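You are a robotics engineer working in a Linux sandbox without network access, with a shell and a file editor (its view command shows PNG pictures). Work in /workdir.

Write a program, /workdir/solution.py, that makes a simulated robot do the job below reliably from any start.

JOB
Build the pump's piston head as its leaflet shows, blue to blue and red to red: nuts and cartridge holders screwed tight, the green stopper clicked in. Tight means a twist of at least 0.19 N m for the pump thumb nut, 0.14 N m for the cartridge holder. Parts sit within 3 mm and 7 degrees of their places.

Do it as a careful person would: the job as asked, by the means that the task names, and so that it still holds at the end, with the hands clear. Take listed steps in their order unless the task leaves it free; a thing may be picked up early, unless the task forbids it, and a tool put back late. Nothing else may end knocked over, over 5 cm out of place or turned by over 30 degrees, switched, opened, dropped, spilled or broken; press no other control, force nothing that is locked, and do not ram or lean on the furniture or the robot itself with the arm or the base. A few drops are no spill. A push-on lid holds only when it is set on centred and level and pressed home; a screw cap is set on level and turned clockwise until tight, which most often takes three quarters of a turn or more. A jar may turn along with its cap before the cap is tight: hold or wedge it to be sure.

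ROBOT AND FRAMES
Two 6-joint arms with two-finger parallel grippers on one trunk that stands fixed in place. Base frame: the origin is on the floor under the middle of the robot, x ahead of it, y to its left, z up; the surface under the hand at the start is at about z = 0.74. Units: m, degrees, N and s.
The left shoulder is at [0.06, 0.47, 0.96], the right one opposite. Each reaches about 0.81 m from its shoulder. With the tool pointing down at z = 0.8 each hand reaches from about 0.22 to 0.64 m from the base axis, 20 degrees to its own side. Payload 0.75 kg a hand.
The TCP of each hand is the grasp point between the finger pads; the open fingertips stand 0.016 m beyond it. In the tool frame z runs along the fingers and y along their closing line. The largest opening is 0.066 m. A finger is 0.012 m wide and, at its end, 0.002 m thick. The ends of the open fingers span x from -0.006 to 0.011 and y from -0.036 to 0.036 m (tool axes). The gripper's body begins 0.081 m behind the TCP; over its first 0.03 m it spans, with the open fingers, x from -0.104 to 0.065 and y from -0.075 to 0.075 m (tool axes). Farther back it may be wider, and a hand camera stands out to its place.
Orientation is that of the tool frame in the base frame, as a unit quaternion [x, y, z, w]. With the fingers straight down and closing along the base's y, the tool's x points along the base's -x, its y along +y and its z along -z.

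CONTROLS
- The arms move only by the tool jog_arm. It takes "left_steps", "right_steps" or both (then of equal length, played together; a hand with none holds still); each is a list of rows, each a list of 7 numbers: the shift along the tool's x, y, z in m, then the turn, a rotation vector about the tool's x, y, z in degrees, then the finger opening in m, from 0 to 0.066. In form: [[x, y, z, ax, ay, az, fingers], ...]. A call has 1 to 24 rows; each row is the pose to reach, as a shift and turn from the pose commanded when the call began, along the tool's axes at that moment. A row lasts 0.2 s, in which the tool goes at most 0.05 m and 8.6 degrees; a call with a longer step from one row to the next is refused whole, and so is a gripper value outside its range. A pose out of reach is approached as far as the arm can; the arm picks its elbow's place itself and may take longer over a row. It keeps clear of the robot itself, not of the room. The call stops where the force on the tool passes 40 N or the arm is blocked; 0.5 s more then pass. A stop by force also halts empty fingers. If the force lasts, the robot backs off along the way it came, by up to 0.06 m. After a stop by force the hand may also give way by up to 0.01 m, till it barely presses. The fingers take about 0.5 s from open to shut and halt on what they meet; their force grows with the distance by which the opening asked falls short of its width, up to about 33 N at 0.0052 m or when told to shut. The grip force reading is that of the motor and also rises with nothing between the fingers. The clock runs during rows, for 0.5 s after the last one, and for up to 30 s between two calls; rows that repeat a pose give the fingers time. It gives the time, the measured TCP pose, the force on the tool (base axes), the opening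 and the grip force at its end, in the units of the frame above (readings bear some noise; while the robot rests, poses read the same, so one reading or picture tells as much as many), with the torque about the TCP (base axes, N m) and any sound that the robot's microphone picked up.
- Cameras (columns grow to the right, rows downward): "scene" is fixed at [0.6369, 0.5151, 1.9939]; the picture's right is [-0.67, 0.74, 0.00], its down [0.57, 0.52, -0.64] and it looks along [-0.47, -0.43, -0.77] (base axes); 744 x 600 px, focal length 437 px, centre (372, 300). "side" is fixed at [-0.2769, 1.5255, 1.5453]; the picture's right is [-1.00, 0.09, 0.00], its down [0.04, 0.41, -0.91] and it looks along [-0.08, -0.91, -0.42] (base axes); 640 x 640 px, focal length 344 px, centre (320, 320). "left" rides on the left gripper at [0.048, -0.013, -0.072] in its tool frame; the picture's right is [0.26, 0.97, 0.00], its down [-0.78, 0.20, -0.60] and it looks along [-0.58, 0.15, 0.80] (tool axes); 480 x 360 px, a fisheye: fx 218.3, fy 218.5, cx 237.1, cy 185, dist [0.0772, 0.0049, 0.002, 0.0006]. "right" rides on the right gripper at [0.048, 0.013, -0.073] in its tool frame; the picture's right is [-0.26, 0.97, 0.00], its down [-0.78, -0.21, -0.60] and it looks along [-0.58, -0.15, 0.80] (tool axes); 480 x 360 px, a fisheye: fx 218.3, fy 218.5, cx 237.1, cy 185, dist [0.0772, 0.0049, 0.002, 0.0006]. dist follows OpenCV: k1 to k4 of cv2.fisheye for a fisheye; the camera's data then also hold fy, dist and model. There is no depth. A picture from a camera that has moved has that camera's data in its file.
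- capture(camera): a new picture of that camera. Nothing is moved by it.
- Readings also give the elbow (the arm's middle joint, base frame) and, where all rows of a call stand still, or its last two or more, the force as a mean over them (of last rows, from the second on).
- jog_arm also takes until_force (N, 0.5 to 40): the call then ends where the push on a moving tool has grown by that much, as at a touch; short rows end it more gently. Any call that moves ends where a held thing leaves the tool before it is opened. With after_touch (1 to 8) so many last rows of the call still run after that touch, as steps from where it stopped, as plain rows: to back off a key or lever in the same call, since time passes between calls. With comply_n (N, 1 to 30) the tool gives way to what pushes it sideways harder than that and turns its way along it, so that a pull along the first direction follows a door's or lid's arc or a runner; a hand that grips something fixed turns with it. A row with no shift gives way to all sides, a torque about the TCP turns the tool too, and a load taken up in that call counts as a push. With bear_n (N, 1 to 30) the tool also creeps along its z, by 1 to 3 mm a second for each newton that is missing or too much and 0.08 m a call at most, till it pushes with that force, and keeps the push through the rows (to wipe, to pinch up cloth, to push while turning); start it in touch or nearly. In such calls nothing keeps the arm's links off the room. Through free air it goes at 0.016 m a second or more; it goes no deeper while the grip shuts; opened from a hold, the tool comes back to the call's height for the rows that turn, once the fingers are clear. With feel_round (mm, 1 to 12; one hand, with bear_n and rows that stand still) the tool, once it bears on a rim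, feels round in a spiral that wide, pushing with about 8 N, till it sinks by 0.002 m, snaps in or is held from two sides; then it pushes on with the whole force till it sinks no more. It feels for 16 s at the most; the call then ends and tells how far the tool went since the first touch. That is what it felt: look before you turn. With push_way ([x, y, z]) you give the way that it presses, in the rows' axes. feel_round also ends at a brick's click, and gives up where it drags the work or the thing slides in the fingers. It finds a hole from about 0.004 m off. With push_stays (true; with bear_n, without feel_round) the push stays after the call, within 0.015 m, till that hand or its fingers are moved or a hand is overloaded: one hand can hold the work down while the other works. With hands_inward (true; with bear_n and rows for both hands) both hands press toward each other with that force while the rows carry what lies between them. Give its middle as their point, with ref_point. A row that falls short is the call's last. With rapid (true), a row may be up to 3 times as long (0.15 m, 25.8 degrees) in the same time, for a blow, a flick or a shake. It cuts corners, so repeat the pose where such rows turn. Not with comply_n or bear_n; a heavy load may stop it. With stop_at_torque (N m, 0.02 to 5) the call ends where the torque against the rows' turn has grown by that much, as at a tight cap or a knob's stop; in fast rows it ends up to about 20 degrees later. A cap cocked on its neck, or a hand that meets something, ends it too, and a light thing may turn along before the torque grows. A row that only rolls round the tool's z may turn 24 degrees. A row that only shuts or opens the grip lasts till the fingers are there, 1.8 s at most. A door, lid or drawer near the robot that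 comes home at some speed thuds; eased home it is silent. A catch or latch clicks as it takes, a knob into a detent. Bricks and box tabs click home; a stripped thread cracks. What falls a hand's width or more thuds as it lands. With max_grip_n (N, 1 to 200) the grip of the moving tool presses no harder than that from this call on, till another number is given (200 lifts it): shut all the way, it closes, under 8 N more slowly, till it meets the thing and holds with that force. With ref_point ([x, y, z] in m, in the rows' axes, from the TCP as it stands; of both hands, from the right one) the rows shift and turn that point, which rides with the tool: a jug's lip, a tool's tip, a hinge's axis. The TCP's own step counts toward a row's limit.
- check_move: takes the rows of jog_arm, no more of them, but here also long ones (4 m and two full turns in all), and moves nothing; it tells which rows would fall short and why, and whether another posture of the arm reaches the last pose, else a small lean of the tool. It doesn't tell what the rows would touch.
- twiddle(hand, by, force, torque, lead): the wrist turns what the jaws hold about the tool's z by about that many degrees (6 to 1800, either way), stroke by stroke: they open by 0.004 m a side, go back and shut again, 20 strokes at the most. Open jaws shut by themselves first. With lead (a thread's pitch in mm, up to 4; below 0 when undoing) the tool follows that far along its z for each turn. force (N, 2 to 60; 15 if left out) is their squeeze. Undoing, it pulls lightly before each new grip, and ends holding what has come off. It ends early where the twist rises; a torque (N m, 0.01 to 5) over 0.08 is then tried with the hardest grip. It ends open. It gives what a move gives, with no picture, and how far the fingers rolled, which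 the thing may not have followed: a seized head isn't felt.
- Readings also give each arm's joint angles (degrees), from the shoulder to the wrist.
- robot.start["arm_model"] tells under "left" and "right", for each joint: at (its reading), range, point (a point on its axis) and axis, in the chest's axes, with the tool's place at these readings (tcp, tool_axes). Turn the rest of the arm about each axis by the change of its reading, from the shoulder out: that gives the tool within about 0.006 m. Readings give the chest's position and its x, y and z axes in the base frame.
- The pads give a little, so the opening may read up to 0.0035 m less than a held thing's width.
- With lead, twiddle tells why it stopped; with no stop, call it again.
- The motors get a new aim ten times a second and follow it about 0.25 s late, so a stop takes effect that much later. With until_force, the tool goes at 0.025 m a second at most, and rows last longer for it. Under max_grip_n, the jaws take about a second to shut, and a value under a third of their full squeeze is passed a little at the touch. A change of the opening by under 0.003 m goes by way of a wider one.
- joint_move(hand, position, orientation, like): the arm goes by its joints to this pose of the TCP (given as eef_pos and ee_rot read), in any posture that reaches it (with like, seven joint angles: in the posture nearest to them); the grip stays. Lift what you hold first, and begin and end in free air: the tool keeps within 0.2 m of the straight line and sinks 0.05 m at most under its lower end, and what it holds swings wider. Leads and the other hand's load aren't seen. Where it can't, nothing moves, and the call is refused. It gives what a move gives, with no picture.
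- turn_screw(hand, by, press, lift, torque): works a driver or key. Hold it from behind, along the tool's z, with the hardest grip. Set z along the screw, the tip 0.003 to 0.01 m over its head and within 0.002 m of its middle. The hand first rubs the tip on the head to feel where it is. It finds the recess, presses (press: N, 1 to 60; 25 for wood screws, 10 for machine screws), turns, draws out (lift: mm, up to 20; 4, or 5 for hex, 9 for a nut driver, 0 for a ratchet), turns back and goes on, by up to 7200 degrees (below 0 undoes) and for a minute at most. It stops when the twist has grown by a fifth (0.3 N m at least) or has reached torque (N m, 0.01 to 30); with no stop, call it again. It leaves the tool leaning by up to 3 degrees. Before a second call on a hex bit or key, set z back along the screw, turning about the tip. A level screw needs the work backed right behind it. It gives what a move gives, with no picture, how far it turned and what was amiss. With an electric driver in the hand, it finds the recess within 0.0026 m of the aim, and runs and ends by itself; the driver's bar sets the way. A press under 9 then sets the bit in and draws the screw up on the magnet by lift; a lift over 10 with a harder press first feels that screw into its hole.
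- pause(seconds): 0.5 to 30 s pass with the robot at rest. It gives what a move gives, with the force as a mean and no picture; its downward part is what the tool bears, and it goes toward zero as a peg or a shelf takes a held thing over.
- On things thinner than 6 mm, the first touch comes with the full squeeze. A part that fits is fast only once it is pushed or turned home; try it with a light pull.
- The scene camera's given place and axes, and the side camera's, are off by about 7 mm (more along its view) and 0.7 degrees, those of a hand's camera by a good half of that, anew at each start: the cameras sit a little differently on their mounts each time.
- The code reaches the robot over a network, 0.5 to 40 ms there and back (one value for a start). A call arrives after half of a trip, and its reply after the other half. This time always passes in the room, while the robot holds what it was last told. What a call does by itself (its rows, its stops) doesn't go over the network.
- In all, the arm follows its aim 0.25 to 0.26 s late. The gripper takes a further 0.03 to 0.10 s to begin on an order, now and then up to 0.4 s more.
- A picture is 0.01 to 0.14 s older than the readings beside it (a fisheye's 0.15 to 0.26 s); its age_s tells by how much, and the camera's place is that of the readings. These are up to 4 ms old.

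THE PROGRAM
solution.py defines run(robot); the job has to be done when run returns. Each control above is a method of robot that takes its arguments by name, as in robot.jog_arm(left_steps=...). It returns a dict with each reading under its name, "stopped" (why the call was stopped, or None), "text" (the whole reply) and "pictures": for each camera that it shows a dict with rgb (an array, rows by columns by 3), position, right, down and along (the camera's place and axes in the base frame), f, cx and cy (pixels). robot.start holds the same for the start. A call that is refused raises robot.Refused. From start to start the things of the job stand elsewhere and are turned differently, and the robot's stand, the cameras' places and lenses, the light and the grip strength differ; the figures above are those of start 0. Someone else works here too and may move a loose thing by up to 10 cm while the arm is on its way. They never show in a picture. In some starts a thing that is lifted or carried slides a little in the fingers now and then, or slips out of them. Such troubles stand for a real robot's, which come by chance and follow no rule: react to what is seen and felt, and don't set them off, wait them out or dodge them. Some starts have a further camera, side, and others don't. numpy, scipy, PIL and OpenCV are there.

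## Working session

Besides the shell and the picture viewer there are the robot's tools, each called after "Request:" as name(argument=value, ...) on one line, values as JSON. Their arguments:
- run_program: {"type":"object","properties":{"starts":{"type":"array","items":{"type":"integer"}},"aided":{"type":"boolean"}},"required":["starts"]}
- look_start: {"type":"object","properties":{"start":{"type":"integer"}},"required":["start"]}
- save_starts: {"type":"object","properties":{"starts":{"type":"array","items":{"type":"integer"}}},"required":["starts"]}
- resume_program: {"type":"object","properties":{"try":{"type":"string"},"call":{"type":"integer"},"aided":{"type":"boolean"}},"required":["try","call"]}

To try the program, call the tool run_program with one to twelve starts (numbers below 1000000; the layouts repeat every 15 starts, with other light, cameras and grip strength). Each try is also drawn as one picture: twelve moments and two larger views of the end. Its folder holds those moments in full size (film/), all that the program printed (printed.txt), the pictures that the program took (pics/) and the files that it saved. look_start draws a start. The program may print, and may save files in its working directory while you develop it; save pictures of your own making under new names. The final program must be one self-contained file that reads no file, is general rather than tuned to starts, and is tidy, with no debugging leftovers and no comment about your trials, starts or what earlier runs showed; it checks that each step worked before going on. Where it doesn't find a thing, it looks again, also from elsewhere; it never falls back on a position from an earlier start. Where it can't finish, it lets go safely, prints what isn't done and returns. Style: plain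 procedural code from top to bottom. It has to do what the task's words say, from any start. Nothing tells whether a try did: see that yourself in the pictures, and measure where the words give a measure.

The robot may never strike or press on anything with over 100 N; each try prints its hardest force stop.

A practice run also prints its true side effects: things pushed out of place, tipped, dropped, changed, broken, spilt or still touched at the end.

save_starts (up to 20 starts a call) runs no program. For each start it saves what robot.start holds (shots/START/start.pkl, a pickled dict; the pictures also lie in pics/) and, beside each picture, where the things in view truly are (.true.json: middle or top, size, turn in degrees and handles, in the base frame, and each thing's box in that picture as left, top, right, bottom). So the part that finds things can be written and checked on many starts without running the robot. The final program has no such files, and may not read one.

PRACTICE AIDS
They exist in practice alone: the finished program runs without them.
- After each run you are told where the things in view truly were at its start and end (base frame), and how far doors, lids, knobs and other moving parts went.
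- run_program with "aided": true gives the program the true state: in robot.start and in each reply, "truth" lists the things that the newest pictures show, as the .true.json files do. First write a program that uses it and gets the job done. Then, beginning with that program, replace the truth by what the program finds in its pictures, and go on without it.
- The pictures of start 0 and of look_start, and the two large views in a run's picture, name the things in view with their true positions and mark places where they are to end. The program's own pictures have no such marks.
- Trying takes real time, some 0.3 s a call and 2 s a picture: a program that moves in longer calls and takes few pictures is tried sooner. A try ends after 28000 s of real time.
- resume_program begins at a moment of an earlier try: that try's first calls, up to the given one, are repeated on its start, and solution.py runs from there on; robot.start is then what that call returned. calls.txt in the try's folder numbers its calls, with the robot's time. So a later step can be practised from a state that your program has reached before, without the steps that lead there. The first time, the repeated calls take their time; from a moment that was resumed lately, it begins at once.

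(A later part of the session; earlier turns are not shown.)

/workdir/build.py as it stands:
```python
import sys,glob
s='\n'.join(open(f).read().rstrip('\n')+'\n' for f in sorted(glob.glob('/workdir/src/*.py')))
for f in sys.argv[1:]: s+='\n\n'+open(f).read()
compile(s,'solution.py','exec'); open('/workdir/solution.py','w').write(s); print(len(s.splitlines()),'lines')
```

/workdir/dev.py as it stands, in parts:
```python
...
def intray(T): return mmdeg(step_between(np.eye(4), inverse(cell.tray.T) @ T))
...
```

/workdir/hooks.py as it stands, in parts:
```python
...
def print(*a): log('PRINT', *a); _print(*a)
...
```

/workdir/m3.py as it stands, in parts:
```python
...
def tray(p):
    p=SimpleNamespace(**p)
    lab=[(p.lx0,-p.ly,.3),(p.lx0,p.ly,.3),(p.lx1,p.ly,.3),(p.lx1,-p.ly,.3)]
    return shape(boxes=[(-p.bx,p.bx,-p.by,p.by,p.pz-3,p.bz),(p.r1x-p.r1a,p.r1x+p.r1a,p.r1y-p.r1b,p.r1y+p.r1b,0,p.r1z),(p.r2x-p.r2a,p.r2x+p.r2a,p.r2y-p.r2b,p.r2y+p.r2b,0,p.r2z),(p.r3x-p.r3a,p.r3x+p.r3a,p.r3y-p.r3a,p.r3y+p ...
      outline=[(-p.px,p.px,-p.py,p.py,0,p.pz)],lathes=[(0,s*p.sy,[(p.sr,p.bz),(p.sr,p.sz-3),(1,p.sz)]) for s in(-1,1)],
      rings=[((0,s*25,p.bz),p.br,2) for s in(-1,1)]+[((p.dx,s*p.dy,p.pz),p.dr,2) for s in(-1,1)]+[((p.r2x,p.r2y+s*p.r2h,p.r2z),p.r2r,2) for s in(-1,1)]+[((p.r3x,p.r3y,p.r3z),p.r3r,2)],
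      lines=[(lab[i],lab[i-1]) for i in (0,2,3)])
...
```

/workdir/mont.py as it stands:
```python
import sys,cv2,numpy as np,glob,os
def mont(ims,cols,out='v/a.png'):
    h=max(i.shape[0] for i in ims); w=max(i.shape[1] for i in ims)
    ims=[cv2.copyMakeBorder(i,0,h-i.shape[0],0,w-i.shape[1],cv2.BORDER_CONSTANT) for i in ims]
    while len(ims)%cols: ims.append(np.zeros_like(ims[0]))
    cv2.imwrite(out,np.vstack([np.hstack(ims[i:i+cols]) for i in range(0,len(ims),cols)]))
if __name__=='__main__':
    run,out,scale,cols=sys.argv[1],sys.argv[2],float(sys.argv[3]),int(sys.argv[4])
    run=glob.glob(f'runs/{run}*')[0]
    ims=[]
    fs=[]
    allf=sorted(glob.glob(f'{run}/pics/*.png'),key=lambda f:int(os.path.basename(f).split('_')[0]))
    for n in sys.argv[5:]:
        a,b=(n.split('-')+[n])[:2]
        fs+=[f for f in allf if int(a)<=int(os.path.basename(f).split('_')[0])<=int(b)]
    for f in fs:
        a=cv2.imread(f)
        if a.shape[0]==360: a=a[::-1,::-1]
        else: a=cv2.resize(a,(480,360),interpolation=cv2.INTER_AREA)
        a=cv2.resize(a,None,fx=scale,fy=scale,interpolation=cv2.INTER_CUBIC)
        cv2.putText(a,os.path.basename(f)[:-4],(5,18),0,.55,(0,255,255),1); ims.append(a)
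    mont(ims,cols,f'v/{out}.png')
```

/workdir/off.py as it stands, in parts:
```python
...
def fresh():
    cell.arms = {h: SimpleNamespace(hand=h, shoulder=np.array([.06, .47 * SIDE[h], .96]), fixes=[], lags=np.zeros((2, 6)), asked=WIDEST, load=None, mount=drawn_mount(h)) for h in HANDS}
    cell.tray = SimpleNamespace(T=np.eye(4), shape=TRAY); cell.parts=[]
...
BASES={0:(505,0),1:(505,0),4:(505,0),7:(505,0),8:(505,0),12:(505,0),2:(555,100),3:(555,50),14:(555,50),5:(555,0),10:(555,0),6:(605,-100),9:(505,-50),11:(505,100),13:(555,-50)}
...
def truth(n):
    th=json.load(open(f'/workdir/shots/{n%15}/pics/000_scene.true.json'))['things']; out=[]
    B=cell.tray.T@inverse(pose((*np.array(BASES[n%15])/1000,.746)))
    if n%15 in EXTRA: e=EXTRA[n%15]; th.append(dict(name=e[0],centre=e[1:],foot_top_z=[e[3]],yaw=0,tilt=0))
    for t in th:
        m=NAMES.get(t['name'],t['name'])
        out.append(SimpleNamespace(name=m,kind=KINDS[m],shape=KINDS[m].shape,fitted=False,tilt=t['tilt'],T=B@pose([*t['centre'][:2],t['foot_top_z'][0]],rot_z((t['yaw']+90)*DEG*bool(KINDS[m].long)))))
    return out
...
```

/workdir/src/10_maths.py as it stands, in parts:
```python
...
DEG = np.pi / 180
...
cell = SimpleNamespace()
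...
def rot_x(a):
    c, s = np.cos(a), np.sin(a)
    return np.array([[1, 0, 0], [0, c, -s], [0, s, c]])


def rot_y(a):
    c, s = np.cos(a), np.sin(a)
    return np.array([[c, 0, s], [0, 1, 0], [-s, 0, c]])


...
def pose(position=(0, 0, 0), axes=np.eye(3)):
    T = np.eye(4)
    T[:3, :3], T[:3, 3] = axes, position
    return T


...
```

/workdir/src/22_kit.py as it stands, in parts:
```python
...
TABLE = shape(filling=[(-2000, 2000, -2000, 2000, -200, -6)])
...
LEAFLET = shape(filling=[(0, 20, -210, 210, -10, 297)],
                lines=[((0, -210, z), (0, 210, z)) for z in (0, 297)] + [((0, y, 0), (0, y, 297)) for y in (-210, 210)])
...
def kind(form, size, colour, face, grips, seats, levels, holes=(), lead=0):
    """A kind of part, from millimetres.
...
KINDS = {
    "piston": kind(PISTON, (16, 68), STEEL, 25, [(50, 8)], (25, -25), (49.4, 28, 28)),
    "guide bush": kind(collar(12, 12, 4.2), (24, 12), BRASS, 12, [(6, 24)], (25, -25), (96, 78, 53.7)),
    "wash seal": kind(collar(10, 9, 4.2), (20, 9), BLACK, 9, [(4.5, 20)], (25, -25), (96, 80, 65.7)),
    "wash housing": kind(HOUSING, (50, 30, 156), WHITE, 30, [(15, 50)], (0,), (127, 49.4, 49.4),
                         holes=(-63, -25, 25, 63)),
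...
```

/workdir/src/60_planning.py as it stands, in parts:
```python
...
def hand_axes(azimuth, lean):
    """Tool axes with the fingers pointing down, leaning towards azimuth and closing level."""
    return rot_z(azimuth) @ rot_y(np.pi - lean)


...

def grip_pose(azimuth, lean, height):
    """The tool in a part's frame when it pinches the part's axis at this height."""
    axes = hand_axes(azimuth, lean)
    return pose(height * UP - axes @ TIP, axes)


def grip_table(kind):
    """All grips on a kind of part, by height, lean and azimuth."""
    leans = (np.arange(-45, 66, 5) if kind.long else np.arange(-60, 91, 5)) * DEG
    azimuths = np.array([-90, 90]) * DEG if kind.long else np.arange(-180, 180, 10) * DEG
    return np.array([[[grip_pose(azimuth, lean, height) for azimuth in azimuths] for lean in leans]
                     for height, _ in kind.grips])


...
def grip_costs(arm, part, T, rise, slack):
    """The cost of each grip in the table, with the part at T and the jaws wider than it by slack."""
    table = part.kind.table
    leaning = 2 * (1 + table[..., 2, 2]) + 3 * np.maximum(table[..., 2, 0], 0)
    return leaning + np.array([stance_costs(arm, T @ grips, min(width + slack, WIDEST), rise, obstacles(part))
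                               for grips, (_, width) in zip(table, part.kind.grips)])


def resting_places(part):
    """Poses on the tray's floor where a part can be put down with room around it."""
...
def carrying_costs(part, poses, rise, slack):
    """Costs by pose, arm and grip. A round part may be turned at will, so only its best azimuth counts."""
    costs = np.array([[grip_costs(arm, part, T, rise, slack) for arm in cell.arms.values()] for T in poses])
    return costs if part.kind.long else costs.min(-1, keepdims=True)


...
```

```bash
cd /workdir && cat > t6.py <<'E'
from off import *
for k in KINDS.values(): k.table=grip_table(k)
n=6; fresh(); T=cell.tray.T=pose((*np.array(BASES[n])/1000,.746)); cell.table=SimpleNamespace(T=T,shape=TABLE); cell.parts=[p for p in truth(n) if p.name not in('piston','guide bush','wash seal')]
cell.leaflet=SimpleNamespace(T=T@pose((.128,.05,0),rot_y(28*DEG)),shape=LEAFLET)
p=[p for p in cell.parts if p.name=='wash housing'][0]
print(carrying_costs(p,[p.T,T@pose((0,0,.0494))],.035,.014).min((2,3,4)),carrying_costs(p,[T@pose((0,0,.0494))],.098,.008).min((2,3,4)))
R=resting_places(p)
for r,c in zip(R,carrying_costs(p,R,.035,.014).min((2,3,4))): print(intray(r)[[0,1,5]],c)
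E
python3 t6.py
```

```text
[[ inf  inf]
 [ inf 2.35]] [[ inf 2.69]]
[-120.  -94.    0.] [ inf 2.25]
[-96. 108.   0.] [0.95 1.31]
[ 36. 226.   0.] [inf inf]
[-132.  -34.   30.] [2.84 0.42]
[-132.  190.   30.] [0.08  inf]
[-108.  178.   60.] [0.12  inf]
[-96. 166.  90.] [0.35  inf]
[  0. 190. 120.] [inf inf]
[-84. 108. 150.] [ inf 2.28]
[ 24. 214. 150.] [inf inf]
[-120.  -94.  180.] [ inf 2.25]
[-96. 108. 180.] [0.95 1.31]
[ 36. 226. 180.] [inf inf]
[-132.  -34. -150.] [2.84 0.42]
[-132.  190. -150.] [0.08  inf]
[-108.  178. -120.] [0.12  inf]
[-96. 166. -90.] [0.35  inf]
[  0. 190. -60.] [inf inf]
[-84. 108. -30.] [ inf 2.28]
[ 24. 214. -30.] [inf inf]
```

```bash
cd /workdir && python3 - <<'E'
p='src/60_planning.py'; s=open(p).read()
s=s.replace('''def grip_pose(azimuth, lean, height):
    """The tool in a part's frame when it pinches the part's axis at this height."""
    axes = hand_axes(azimuth, lean)''','''def grip_pose(azimuth, lean, height, cant=0.0):
    """The tool in a part's frame when it pinches the part's axis at this height, one finger lower by cant."""
    axes = hand_axes(azimuth, lean) @ rot_x(cant)''')
s=s.replace('''    azimuths = np.array([-90, 90]) * DEG if kind.long else np.arange(-180, 180, 10) * DEG
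    return np.array([[[grip_pose(azimuth, lean, height) for azimuth in azimuths] for lean in leans]
                     for height, _ in kind.grips])''','''    azimuths, cants = ((-90, 90), range(-15, 16, 5)) if kind.long else (range(-180, 180, 10), [0])
    return np.array([[[grip_pose(azimuth * DEG, lean, height, cant * DEG) for azimuth in azimuths for cant in cants]
                      for lean in leans] for height, _ in kind.grips])''')
s=s.replace("leaning = 2 * (1 + table[..., 2, 2]) + 3 * np.maximum(table[..., 2, 0], 0)","leaning = 2 * (1 + table[..., 2, 2]) + 3 * np.maximum(table[..., 2, 0], 0) + 20 * np.abs(table[..., 2, 1])")
open(p,'w').write(s)
E
python3 t5.py 5 6 | cut -c1-200; python3 build.py dev.py hooks.py
```

```text
5 6s pist:L35/2 pist:L40/2 bush:R40/3 bush:R35/3 seal:R35/4 seal:L35/5 hous:L50/4 seal:L30/5 seal:L35/5 head:R55/4 nut:L25/1 [L40 20..-100]nut:R25/1 [R40 100..-20]cart:L30/2 cart:R30/2 hold:L30/1 [L45
6 16s pist:L5/7 R40/1 pist:L5/8 R40/2 bush:R30/2 bush:L0/10 R35/3 seal:R35/4 seal:L10/13 R30/4 hous:L40/20 R50/5 seal:R30/3 seal:R25/3 head:R5/12 R50/4 nut:R40/2 [R50 80..0]nut:R20/1 [R30 90..-30]cart
1685 lines
```

Request:
run_program(starts=[15,23,24])

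```text
start 15: the program ran to its end; ended at 1430 s after 903 calls; force stops 0; side effects: none; picture: runs/014_start15/film.png
truly, at the start (base frame, m): pump piston middle [0.44, 0.3, 0.78], turned -90.0 degrees; guide bush middle [0.261, 0.045, 0.746], turned -16.0 degrees; wash seal middle [0.455, 0.216, 0.75], turned 18.0 degrees; piston seal middle [0.394, 0.378, 0.744], turned -123.0 degrees; pump piston middle [0.44, 0.25, 0.78], turned -90.0 degrees; guide bush middle [0.265, -0.129, 0.746], turned -71.0 degrees; wash seal middle [0.488, 0.273, 0.75], turned -80.0 degrees; piston seal middle [0.311, 0.186, 0.75], turned 64.0 degrees; wash housing middle [0.54, 0.225, 0.761], turned -90.0 degrees; pump head middle [0.54, -0.225, 0.767], turned -90.0 degrees; inlet check cartridge middle [0.342, -0.278, 0.762], turned -88.0 degrees; outlet check cartridge middle [0.335, -0.313, 0.762], turned 106.0 degrees; pump thumb nut middle [0.398, 0.227, 0.754], turned -95.0 degrees; cartridge holder middle [0.41, -0.06, 0.765], turned 156.0 degrees; pump thumb nut middle [0.405, -0.296, 0.754], turned 26.0 degrees; cartridge holder middle [0.325, -0.232, 0.765], turned -51.0 degrees
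truly, at the end (base frame, m): pump piston middle [0.505, -0.025, 0.808], turned -68.0 degrees; pump piston middle [0.505, 0.025, 0.808], turned -124.0 degrees; wash housing middle [0.505, 0.001, 0.811], turned -90.0 degrees; pump head middle [0.505, 0.0, 0.847], turned -90.0 degrees; inlet check cartridge middle [0.505, 0.025, 0.866], turned -139.0 degrees; outlet check cartridge middle [0.335, -0.313, 0.762], turned 106.0 degrees; pump thumb nut middle [0.505, 0.063, 0.868], turned -145.0 degrees; cartridge holder middle [0.41, -0.06, 0.765], turned 156.0 degrees; pump thumb nut middle [0.505, -0.063, 0.868], turned 50.0 degrees; cartridge holder middle [0.325, -0.232, 0.765], turned -51.0 degrees; purge stopper middle [0.587, -0.084, 0.776], turned 64.0 degrees
Trying again, as the inlet cartridge is not on its guide.
Trying again, as no loose inlet cartridge is to be seen.
Trying again, as no loose inlet cartridge is to be seen.
Trying again, as no loose inlet cartridge is to be seen.
Trying again, as no loose inlet cartridge is to be seen.
Trying again, as no loose inlet cartridge is to be seen.
Gave up, as no loose inlet cartridge is to be seen. Not done: inlet cartridge, outlet cartridge, cartridge holder, cartridge holder, stopper.

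start 23: the program ran to its end; ended at 1273 s after 850 calls; force stops 0; side effects: none; picture: runs/014_start23/film.png
truly, at the start (base frame, m): pump piston middle [0.44, 0.3, 0.78], turned -90.0 degrees; guide bush middle [0.38, -0.032, 0.752], turned -140.0 degrees; wash seal middle [0.279, 0.075, 0.744], turned 157.0 degrees; piston seal middle [0.317, 0.035, 0.75], turned -170.0 degrees; pump piston middle [0.44, 0.25, 0.78], turned -90.0 degrees; guide bush middle [0.47, -0.132, 0.752], turned -113.0 degrees; wash seal middle [0.351, 0.389, 0.744], turned -62.0 degrees; piston seal middle [0.596, 0.089, 0.75], turned 19.0 degrees; wash housing middle [0.551, 0.248, 0.761], turned -104.0 degrees; pump head middle [0.54, -0.225, 0.767], turned -90.0 degrees; inlet check cartridge middle [0.47, -0.264, 0.762], turned 96.0 degrees; outlet check cartridge middle [0.491, -0.297, 0.762], turned -70.0 degrees; pump thumb nut middle [0.327, -0.081, 0.754], turned 1.0 degrees; cartridge holder middle [0.415, -0.108, 0.765], turned -52.0 degrees; pump thumb nut middle [0.318, -0.262, 0.754], turned 140.0 degrees; cartridge holder middle [0.28, -0.166, 0.759], turned -157.0 degrees
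truly, at the end (base frame, m): pump piston middle [0.505, 0.025, 0.808], turned 174.0 degrees; guide bush middle [0.505, 0.025, 0.806], turned -130.0 degrees; wash seal middle [0.279, 0.075, 0.744], turned 157.0 degrees; piston seal middle [0.317, 0.035, 0.75], turned -170.0 degrees; pump piston middle [0.505, -0.025, 0.808], turned -149.0 degrees; guide bush middle [0.505, -0.025, 0.806], turned -47.0 degrees; wash seal middle [0.345, 0.134, 0.75], turned 107.0 degrees; wash housing middle [0.551, 0.248, 0.761], turned -104.0 degrees; pump head middle [0.54, -0.225, 0.767], turned -90.0 degrees; inlet check cartridge middle [0.47, -0.264, 0.762], turned 96.0 degrees; outlet check cartridge middle [0.491, -0.297, 0.762], turned -70.0 degrees; pump thumb nut middle [0.327, -0.081, 0.754], turned 1.0 degrees; cartridge holder middle [0.415, -0.108, 0.765], turned -52.0 degrees; pump thumb nut middle [0.318, -0.262, 0.754], turned 140.0 degrees; cartridge holder middle [0.28, -0.166, 0.759], turned -157.0 degrees; purge stopper middle [0.441, -0.233, 0.764], turned -3.0 degrees
Trying again, as no hand can get the piston to its place.
Trying again, as no hand can get the piston to its place.
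Trying again, as the wash seal does not go in.
Trying again, as the wash seal sits awkwardly in the fingers.
Trying again, as the wash seal is not where it was expected.
Trying again, as the wash seal sits awkwardly in the fingers.
Trying again, as the wash seal is not where it was expected.
Trying again, as the wash seal does not go in.
Gave up, as the wash seal does not go in. Not done: wash seal, wash seal, wash housing, piston seal, piston seal, pump head, thumb nut, thumb nut, inlet cartridge, outlet cartridge, cartridge holder, cartridge holder, stopper.

start 24: the program ran to its end; ended at 543 s after 399 calls; force stops 0; side effects: none; picture: runs/014_start24/film.png
truly, at the start (base frame, m): pump piston middle [0.44, 0.25, 0.78], turned -90.0 degrees; guide bush middle [0.324, -0.042, 0.752], turned -18.0 degrees; wash seal middle [0.505, 0.221, 0.75], turned 79.0 degrees; piston seal middle [0.349, 0.164, 0.75], turned 83.0 degrees; pump piston middle [0.44, 0.2, 0.78], turned -90.0 degrees; guide bush middle [0.418, -0.171, 0.752], turned 93.0 degrees; wash seal middle [0.31, 0.275, 0.75], turned 117.0 degrees; piston seal middle [0.425, -0.027, 0.75], turned 105.0 degrees; wash housing middle [0.521, 0.101, 0.761], turned -1.0 degrees; pump head middle [0.54, -0.275, 0.767], turned -90.0 degrees; inlet check cartridge middle [0.264, -0.103, 0.756], turned -6.0 degrees; outlet check cartridge middle [0.463, -0.17, 0.762], turned -179.0 degrees; pump thumb nut middle [0.327, -0.257, 0.754], turned -18.0 degrees; cartridge holder middle [0.376, -0.094, 0.765], turned -74.0 degrees; pump thumb nut middle [0.375, -0.372, 0.754], turned 165.0 degrees; cartridge holder middle [0.404, -0.215, 0.765], turned -70.0 degrees
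truly, at the end (base frame, m): pump piston middle [0.505, -0.075, 0.808], turned -180.0 degrees; wash seal middle [0.567, 0.155, 0.75], turned 89.0 degrees; pump piston middle [0.505, -0.025, 0.808], turned -121.0 degrees; piston seal middle [0.425, -0.027, 0.75], turned 105.0 degrees; wash housing middle [0.521, 0.101, 0.761], turned -1.0 degrees; pump head middle [0.54, -0.275, 0.767], turned -90.0 degrees; outlet check cartridge middle [0.463, -0.17, 0.762], turned -179.0 degrees; pump thumb nut middle [0.327, -0.257, 0.754], turned -18.0 degrees; cartridge holder middle [0.376, -0.094, 0.765], turned -73.0 degrees; pump thumb nut middle [0.375, -0.372, 0.754], turned 165.0 degrees; cartridge holder middle [0.404, -0.215, 0.765], turned -70.0 degrees
Trying again, as the wash seal is not where it was expected.
Trying again, as the wash seal is not where it was expected.
Trying again, as the wash seal is not where it was expected.
Trying again, as the wash seal is not where it was expected.
Trying again, as the wash seal is not where it was expected.
Trying again, as the wash seal is not where it was expected.
Gave up, as the wash seal is not where it was expected. Not done: wash seal, wash seal, wash housing, piston seal, piston seal, pump head, thumb nut, thumb nut, inlet cartridge, outlet cartridge, cartridge holder, cartridge holder, stopper.
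```

```bash
cd /workdir; grep -E "TAKE|WORKED|SEATED|PRINT|END|STROKES|unloc| see " runs/014_start15/log.txt | sed 's/  */ /g' | cut -c1-170 | head -64; grep END runs/014*/log.txt
```

```text
 43.3 TAKE piston left cost 1.01 direct True from [-65.21 249.97 -0.08 0.01 0.01] lean 20 q [-26. 22. 115. -18. 26. 39.] to [-0. 25.]
 60.4 see v1 cam 0.83/232 fits 0.71/0.69 moved [ 0.19 -0.31 0.4 0.18 0.32 0.02]
 78.0 WORKED piston calls 3 reached 21.45 of 21.40 q [-41. 56. 44. -13. 66. 47.]
 81.4 SEATED piston v4 cam 0.75/347 fits 0.75/0.70 0.74/0.70 [-0.02 0.09 -0.51 0.45 0.23 0. ]
 81.4 TAKE piston left cost 1.27 direct True from [-64.99 299.91 0.1 -0.01 0.04] lean 25 q [-14. 21. 118. -40. 33. 89.] to [ 0. -25.]
 85.4 see v5 cam 0.81/317 fits 0.77/0.74 moved [-0.01 0.01 0.05 -0.04 0.11 0. ]
 104.1 WORKED piston calls 3 reached 20.24 of 21.40 q [-48. 58. 42. 1. 56. 1.]
 107.3 SEATED piston v8 cam 0.85/448 fits 0.73/0.68 0.71/0.69 [-0.28 0.2 -0.19 0.28 0.4 0. ]
 107.3 TAKE guide bush left cost 1.78 direct True from [-243.22 45.24 -6.13 0.02 0.01] lean 20 q [-58. 35. 102. -30. 33. 76.] to [-0. 25.]
 111.7 see v9 cam 0.73/100 fits 0.73/0.66 moved [-1.8 -0.18 0.13 -0.32 0.22 -0.01]
 137.0 WORKED guide bush calls 10 reached 3.39 of 18.00 q [-43. 53. 44. -8. 67. 29.]
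 149.2 WORKED guide bush calls 3 reached 19.18 of 18.00 q [-43. 55. 44. -5. 67. 23.]
 152.3 SEATED guide bush v15 cam 0.72/314 fits 0.77/0.63 0.76/0.63 0.42/0.34 0.39/0.25 0.34/0.12 0.31/0.08 0.16/0.02 0.22/0.00 [ 0.02 -0.41 -0.67 -0.63 -1.17 -0. ]
 152.3 TAKE guide bush right cost 2.04 direct True from [-239.93 -128.39 -6.09 0.03 0.02] lean 20 q [ 49. 30. 113. 33. 38. -108.] to [ 0. -25.]
 162.5 see v16 cam 0.76/55 fits 0.68/0.66 moved [-5.44 4.81 -3.34 1.25 0.54 -0.25]
 184.6 WORKED guide bush calls 8 reached 21.38 of 18.00 q [ 43. 52. 51. 8. 60. -28.]
 187.9 SEATED guide bush v19 cam 0.79/385 fits 0.78/0.65 0.76/0.63 0.47/0.18 0.48/0.16 0.47/0.19 0.26/0.04 0.38/0.00 [ 0.09 0.34 -1.04 0.02 -1.47 -0. ]
 187.9 TAKE wash seal left cost 2.53 direct True from [-17.35 272.6 0.22 0.01 0. ] lean 20 q [-29. 33. 107. 23. 25. -49.] to [-0. 25.]
 196.6 see v20 cam 0.82/144 fits 0.64/0.62 moved [ 0.06 0.31 -0.15 -0.11 0.02 0. ]
 215.2 WORKED wash seal calls 3 reached 18.53 of 16.00 q [-42. 50. 54. -13. 57. 39.]
 218.3 SEATED wash seal v23 cam 0.74/329 fits 0.77/0.72 0.72/0.66 0.42/0.18 0.35/0.11 [ 0.14 -0.01 -0.77 0.41 0.29 0. ]
 218.3 TAKE wash seal left cost 3.78 direct True from [-50.36 215.55 -0.2 0.02 0.01] lean 25 q [-25. 33. 108. -41. 27. 80.] to [ 0. -25.]
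 221.9 see v24 cam 0.75/248 fits 0.83/0.56 moved [ 0.11 1.1 -0.19 0.09 0.06 -0. ]
 245.3 WORKED wash seal calls 11 reached 4.62 of 16.00 q [-48. 57. 39. -1. 61. 3.]
 264.4 WORKED wash seal calls 11 reached 4.03 of 16.00 q [-48. 56. 41. 1. 60. 2.]
 274.6 WORKED wash seal calls 3 reached 14.87 of 16.00 q [-49. 57. 42. 2. 58. 1.]
 277.8 SEATED wash seal v33 cam 0.83/436 fits 0.74/0.71 0.69/0.61 0.44/0.32 0.37/0.20 0.21/0.06 [-0.2 -0.13 -1.39 0.29 0.44 0. ]
 277.8 TAKE wash housing left cost 2.16 direct True from [ 35.47 224.73 0.11 -0.55 -0.19] lean 35 q [-15. 46. 81. -45. 51. 104.] to [0. 0.]
 281.9 see v34 cam 0.75/254 fits 0.90/0.87 moved [-0.59 0.97 -0.58 -0.37 0.19 0.03]
 303.1 WORKED wash housing calls 6 reached 76.57 of 77.60 q [-39. 55. 52. -31. 54. 66.]
 306.2 SEATED wash housing v37 cam 0.73/253 fits 0.93/0.89 0.45/0.43 [ 0.14 0.32 -0.33 -0.44 0. -0.14]
 306.2 TAKE piston seal left cost 3.13 direct True from [-111.54 377.74 -6.01 0.02 0.02] lean 20 q [ -4. 25. 124. -37. 35. 118.] to [-0. 25.]
 311.4 see v38 cam 0.78/353 fits 0.79/0.76 moved [ 0.36 0.74 -0.94 -0.1 -0.04 0.01]
 333.0 WORKED piston seal calls 6 reached 10.84 of 11.00 q [-42. 49. 56. -12. 55. 33.]
 336.1 SEATED piston seal v41 cam 0.75/411 fits 0.87/0.84 0.69/0.66 0.42/0.12 [ 0.45 0.08 -1.09 -0.12 0.26 -0. ]
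 336.1 TAKE piston seal left cost 4.87 direct True from [-194.25 185.22 -0.58 0.01 0.01] lean 25 q [-39. 37. 100. -21. 62. 144.] to [ 0. -25.]
 341.6 see v42 cam 0.97/156 fits 0.90/0.87 moved [-0. -0.13 -0.64 -0.1 0.21 0.09]
 368.6 WORKED piston seal calls 11 reached 11.54 of 11.00 q [-49. 57. 40. 2. 60. 1.]
 371.7 SEATED piston seal v45 cam 0.82/473 fits 0.88/0.73 0.68/0.56 [ 0.04 0.02 -1.18 0.06 -0.23 0. ]
 371.7 TAKE pump head right cost 1.83 direct True from [ 34.68 -224.45 0.38 -0.13 -0.12] lean 35 q [ 14. 46. 81. 45. 52. -104.] to [0. 0.]
 380.4 see v46 cam 0.64/278 fits 0.82/0.74 moved [-1.25 -0.44 -1.56 0.61 0.26 -0.55]
 396.6 WORKED pump head calls 4 reached 47.31 of 47.00 q [ 39. 54. 49. 30. 60. -61.]
 400.2 SEATED pump head v49 cam 0.82/202 fits 0.82/0.74 [ 0.23 -0.12 0.21 0.25 0.12 -0.01]
 400.2 TAKE thumb nut left cost 0.63 direct True from [-107.16 226.84 -0.27 0.01 -0.01] lean 15 q [-39. 27. 116. 17. 25. -44.] to [ 0. 63.]
 408.4 see v50 cam 0.80/169 fits 0.90/0.87 moved [ 0.42 -0.03 -0.33 0.19 -0.05 0.05]
 427.8 WORKED thumb nut calls 3 reached 5.92 of 7.30 q [-43. 47. 50. 1. 70. 1.]
 430.7 SEATED thumb nut v53 cam 0.74/567 fits 0.31/0.28 0.68/0.66 0.68/0.66 0.69/0.67 [-0.21 -0.22 6.4 0.14 0.1 0. ]
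 430.7 STROKES left 20.00 [ 20. -110.]
 432.0 SEATED thumb nut v54 cam 0.80/644 fits 0.26/0.22 0.64/0.62 0.65/0.63 0.65/0.63 [-0.3 0.03 6.54 -0.59 -0.17 0. ]
 542.1 SEATED thumb nut v55 cam 0.79/620 fits 0.79/0.77 0.50/0.48 0.45/0.44 0.45/0.44 [-0.09 -0.29 -0.11 0.34 0.58 -0. ]
 542.1 TAKE thumb nut right cost 0.73 direct True from [-100.06 -295.49 -0.33 0. 0.01] lean 15 q [ 32. 24. 122. -24. 25. 63.] to [ -0. -63.]
 549.1 see v56 cam 0.83/293 fits 0.87/0.84 moved [-0.29 -0.29 0.19 -0.01 0.04 -0.02]
 564.8 WORKED thumb nut calls 2 reached 7.30 of 7.30 q [43. 45. 55. -1. 65. -0.]
 567.7 SEATED thumb nut v59 cam 0.83/598 fits 0.69/0.67 0.71/0.69 0.70/0.68 0.70/0.68 [ 0.08 -0.31 5.22 -0.2 0.54 -0. ]
 567.7 STROKES right 20.00 [110. -20.]
 569.0 SEATED thumb nut v60 cam 0.79/564 fits 0.28/0.24 0.72/0.70 0.73/0.70 0.72/0.70 [-0.16 -0.34 5.34 -0.51 0.49 0. ]
 683.1 SEATED thumb nut v61 cam 0.80/556 fits 0.84/0.81 0.43/0.42 0.43/0.42 0.43/0.42 [ 0.05 -0.21 -0.78 -0.15 0.16 0. ]
 683.1 TAKE inlet cartridge right cost 2.93 direct True from [-162.74 -277.11 -0.5 0.02 0. ] lean 30 q [ 16. 22. 129. 53. 38. -129.] to [-0. 25.]
 686.9 see v62 cam 0.50/159 fits 0.82/0.79 moved [-4.63 -0.07 0.15 -0. 0.23 -0. ]
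 710.7 WORKED inlet cartridge calls 6 reached 17.79 of 18.00 q [48. 52. 45. 3. 56. -1.]
 713.8 SEATED inlet cartridge v65 cam 0.79/443 fits 0.62/0.00 [ 1.08 -0.55 -0.31 -1.1 1.18 -50.32]
 713.8 PRINT Trying again, as the inlet cartridge is not on its guide.
 828.5 PRINT Trying again, as no loose inlet cartridge is to be seen.
 974.8 PRINT Trying again, as no loose inlet cartridge is to be seen.
runs/014_start15/log.txt:1430.0 END real 2547.33 cpu 322.75
runs/014_start23/log.txt:1273.5 END real 2074.53 cpu 415.36
runs/014_start24/log.txt: 543.4 END real 642.38 cpu 74.95
```

```bash
cd /workdir && grep -E "stroke|TEXT" runs/014_start15/log.txt | sed 's/  */ /g' | cut -c1-170 | head -40
```

```text
 444.3 stroke False [ 1.74 63.5 129.35] az -110 tq [-0.06 -0.31 0.13] roll -0.02 lag [ 0.01 0.74 0.44 0.29 -0.13 -0.11] w 24.7
 449.8 stroke False [ 1.32 63.04 128.48] az -110 tq [-0.09 -0.4 0.12] roll 0.03 lag [-0.02 0.54 0.94 0.18 -0.53 -0.04] w 24.7
 455.2 stroke False [ 0.98 62.41 128.06] az -110 tq [-0.2 -0.36 0.09] roll 0.05 lag [-0.22 0.63 0.71 0.58 -0.43 -0.35] w 25.0
 460.7 stroke False [ 1.21 63. 127.77] az -110 tq [-0.18 -0.45 0.11] roll 0.06 lag [-0.09 0.73 0.52 0.39 -0.21 -0.28] w 25.0
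 466.6 stroke False [ 1.54 63.38 127.28] az -110 tq [-0.11 -0.4 0.1 ] roll 0.05 lag [-0.05 0.66 0.69 0.41 -0.34 0.01] w 25.0
 472.0 stroke False [ 1.25 62.73 127.14] az -110 tq [-0.08 -0.4 0.1 ] roll 0.04 lag [-0.11 0.78 0.41 0.39 -0.17 0.08] w 24.7
 478.0 stroke False [ 0.95 61.99 126.77] az -110 tq [-0.08 -0.49 0.09] roll 0.08 lag [-0.17 0.75 0.49 0.32 -0.31 0.17] w 23.4
 483.9 stroke False [ 1.17 62.53 126.87] az -110 tq [-0.13 -0.28 0.09] roll 0.02 lag [-0.21 0.53 0.79 0.6 -0.49 -0.36] w 23.4
 490.2 stroke False [ 1.22 63.07 126.18] az -110 tq [-0.09 -0.35 0.12] roll 0.01 lag [-0.06 0.64 0.67 0.31 -0.3 -0.19] w 23.4
 496.2 stroke False [ 1.12 62.95 125.44] az -110 tq [-0.01 -0.3 0.13] roll -0.03 lag [-0.1 0.86 0.29 0.39 -0.02 -0.11] w 23.4
 502.6 stroke False [ 1.04 62.79 124.98] az -110 tq [ 0.07 -0.27 0.11] roll -0.02 lag [-0.12 0.73 0.57 0.41 -0.26 -0.32] w 23.4
 508.4 stroke False [ 1.23 62.65 125.06] az -110 tq [ 0. -0.24 0.1 ] roll -0.02 lag [-0.13 0.82 0.31 0.41 -0.11 -0.33] w 23.4
 514.8 stroke False [ 1.45 62.93 124.44] az -110 tq [-0.07 -0.35 0.11] roll 0.02 lag [-0.09 0.83 0.33 0.41 -0.13 -0.26] w 23.4
 521.2 stroke False [ 1.28 63.09 123.97] az -110 tq [ 0.04 -0.22 0.11] roll -0.04 lag [-0.13 0.59 0.82 0.51 -0.45 -0.38] w 23.4
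 526.6 stroke False [ 1.01 62.17 124.18] az -110 tq [-0.14 -0.27 0.1 ] roll 0.01 lag [-0.15 0.8 0.33 0.34 -0.15 -0.4 ] w 23.9
 532.5 stroke False [ 1.43 62.91 123.44] az -110 tq [-0.13 -0.32 0.12] roll 0.01 lag [-0.07 1.01 -0.02 0.33 0.17 -0.02] w 24.2
 535.6 TEXT 410 jog_arm stopped in row 5 (left hand): the torque grew by the amount asked; the commanded pose is now the measured one
 538.0 stroke True [ -0.56 62.71 124.39] az -42 tq [-0.22 -0.07 -0.1 ] roll 0.06 lag [0.01 1.69 0.41 0.07 0.09 0. ] w 24.4
 583.0 stroke False [ -0.54 -62.96 132.07] az -20 tq [ 0.26 -0.1 0.12] roll -0.02 lag [-0.12 0.02 0.97 0.19 -0.13 -0.3 ] w 23.4
 588.9 stroke False [ 0.15 -63.46 131.97] az -20 tq [0.15 0.04 0.09] roll -0.04 lag [-0.16 -0.41 1.81 0.02 -0.86 -0.22] w 23.4
 595.3 stroke False [ -0.27 -63.19 131.35] az -20 tq [ 0.24 -0.11 0.11] roll -0.01 lag [-0.17 -0.35 1.69 0.22 -0.75 -0.34] w 23.9
 600.7 stroke False [ 0.22 -63.22 131.05] az -20 tq [0.23 0. 0.11] roll -0.03 lag [-0.22 -0.36 1.69 0.24 -0.84 -0.26] w 24.7
 606.2 stroke False [ -0.67 -63.06 130.44] az -20 tq [0.1 0.04 0.13] roll -0.09 lag [-0.17 -0.49 1.96 0.31 -0.94 -0.18] w 25.0
 612.0 stroke False [ -0.8 -63. 129.94] az -20 tq [ 0.27 -0.17 0.14] roll -0.03 lag [-0.15 -0.2 1.42 0.33 -0.47 -0.1 ] w 25.0
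 617.5 stroke False [ -0.61 -62.93 129.27] az -20 tq [ 0.35 -0.1 0.14] roll -0.01 lag [-0.14 -0.45 2. 0.24 -1.01 -0.02] w 25.0
 623.4 stroke False [ -0.48 -62.88 129.17] az -20 tq [ 0.26 -0.06 0.09] roll 0.01 lag [-0.07 -0.14 1.39 0.03 -0.51 -0.04] w 24.2
 629.3 stroke False [ -0.42 -63. 128.45] az -20 tq [ 0.19 -0.04 0.14] roll -0.07 lag [-0.19 -0.4 1.9 0.33 -0.97 -0.16] w 23.1
 634.8 stroke False [ -0.14 -63.16 128.55] az -20 tq [ 0.39 -0.12 0.14] roll 0.01 lag [-0.12 -0.11 1.3 0.06 -0.45 0.02] w 23.4
 641.0 stroke False [ -0.5 -63.04 127.56] az -20 tq [ 0.23 -0.01 0.14] roll -0.06 lag [-0.12 -0.31 1.8 0.14 -0.85 -0.1 ] w 23.4
 647.4 stroke False [ -0.82 -62.92 127.17] az -20 tq [ 0.17 -0.07 0.08] roll -0.01 lag [-0.13 -0.37 1.88 0.23 -0.89 -0.23] w 23.4
 653.4 stroke False [ -0.59 -62.92 127.35] az -20 tq [ 0.3 -0.2 0.13] roll -0.00 lag [-0.14 -0.24 1.52 0.26 -0.61 0.06] w 23.4
 659.3 stroke False [ -1.12 -62.81 126.36] az -20 tq [0.08 0.1 0.1 ] roll -0.08 lag [-0.14 -0.51 2.15 0.36 -1.09 -0.26] w 23.4
 665.2 stroke False [ -0.42 -62.99 126.96] az -20 tq [ 0.21 -0.18 0.11] roll -0.02 lag [-0.2 -0.52 2. 0.35 -1.03 -0.28] w 23.9
 670.6 stroke False [ -0.42 -63. 126.15] az -20 tq [ 0.23 -0.11 0.09] roll 0.00 lag [-0.19 -0.16 1.39 0.36 -0.53 -0.19] w 24.2
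 673.8 TEXT 477 jog_arm stopped in row 9 (right hand): the torque grew by the amount asked; the commanded pose is now the measured one
 677.0 stroke True [ -1.01 -62.86 125.86] az -18 tq [-0.18 0.2 -0.42] roll 0.31 lag [ 0.01 1.84 0.33 -0.16 0.11 0.02] w 23.1
```

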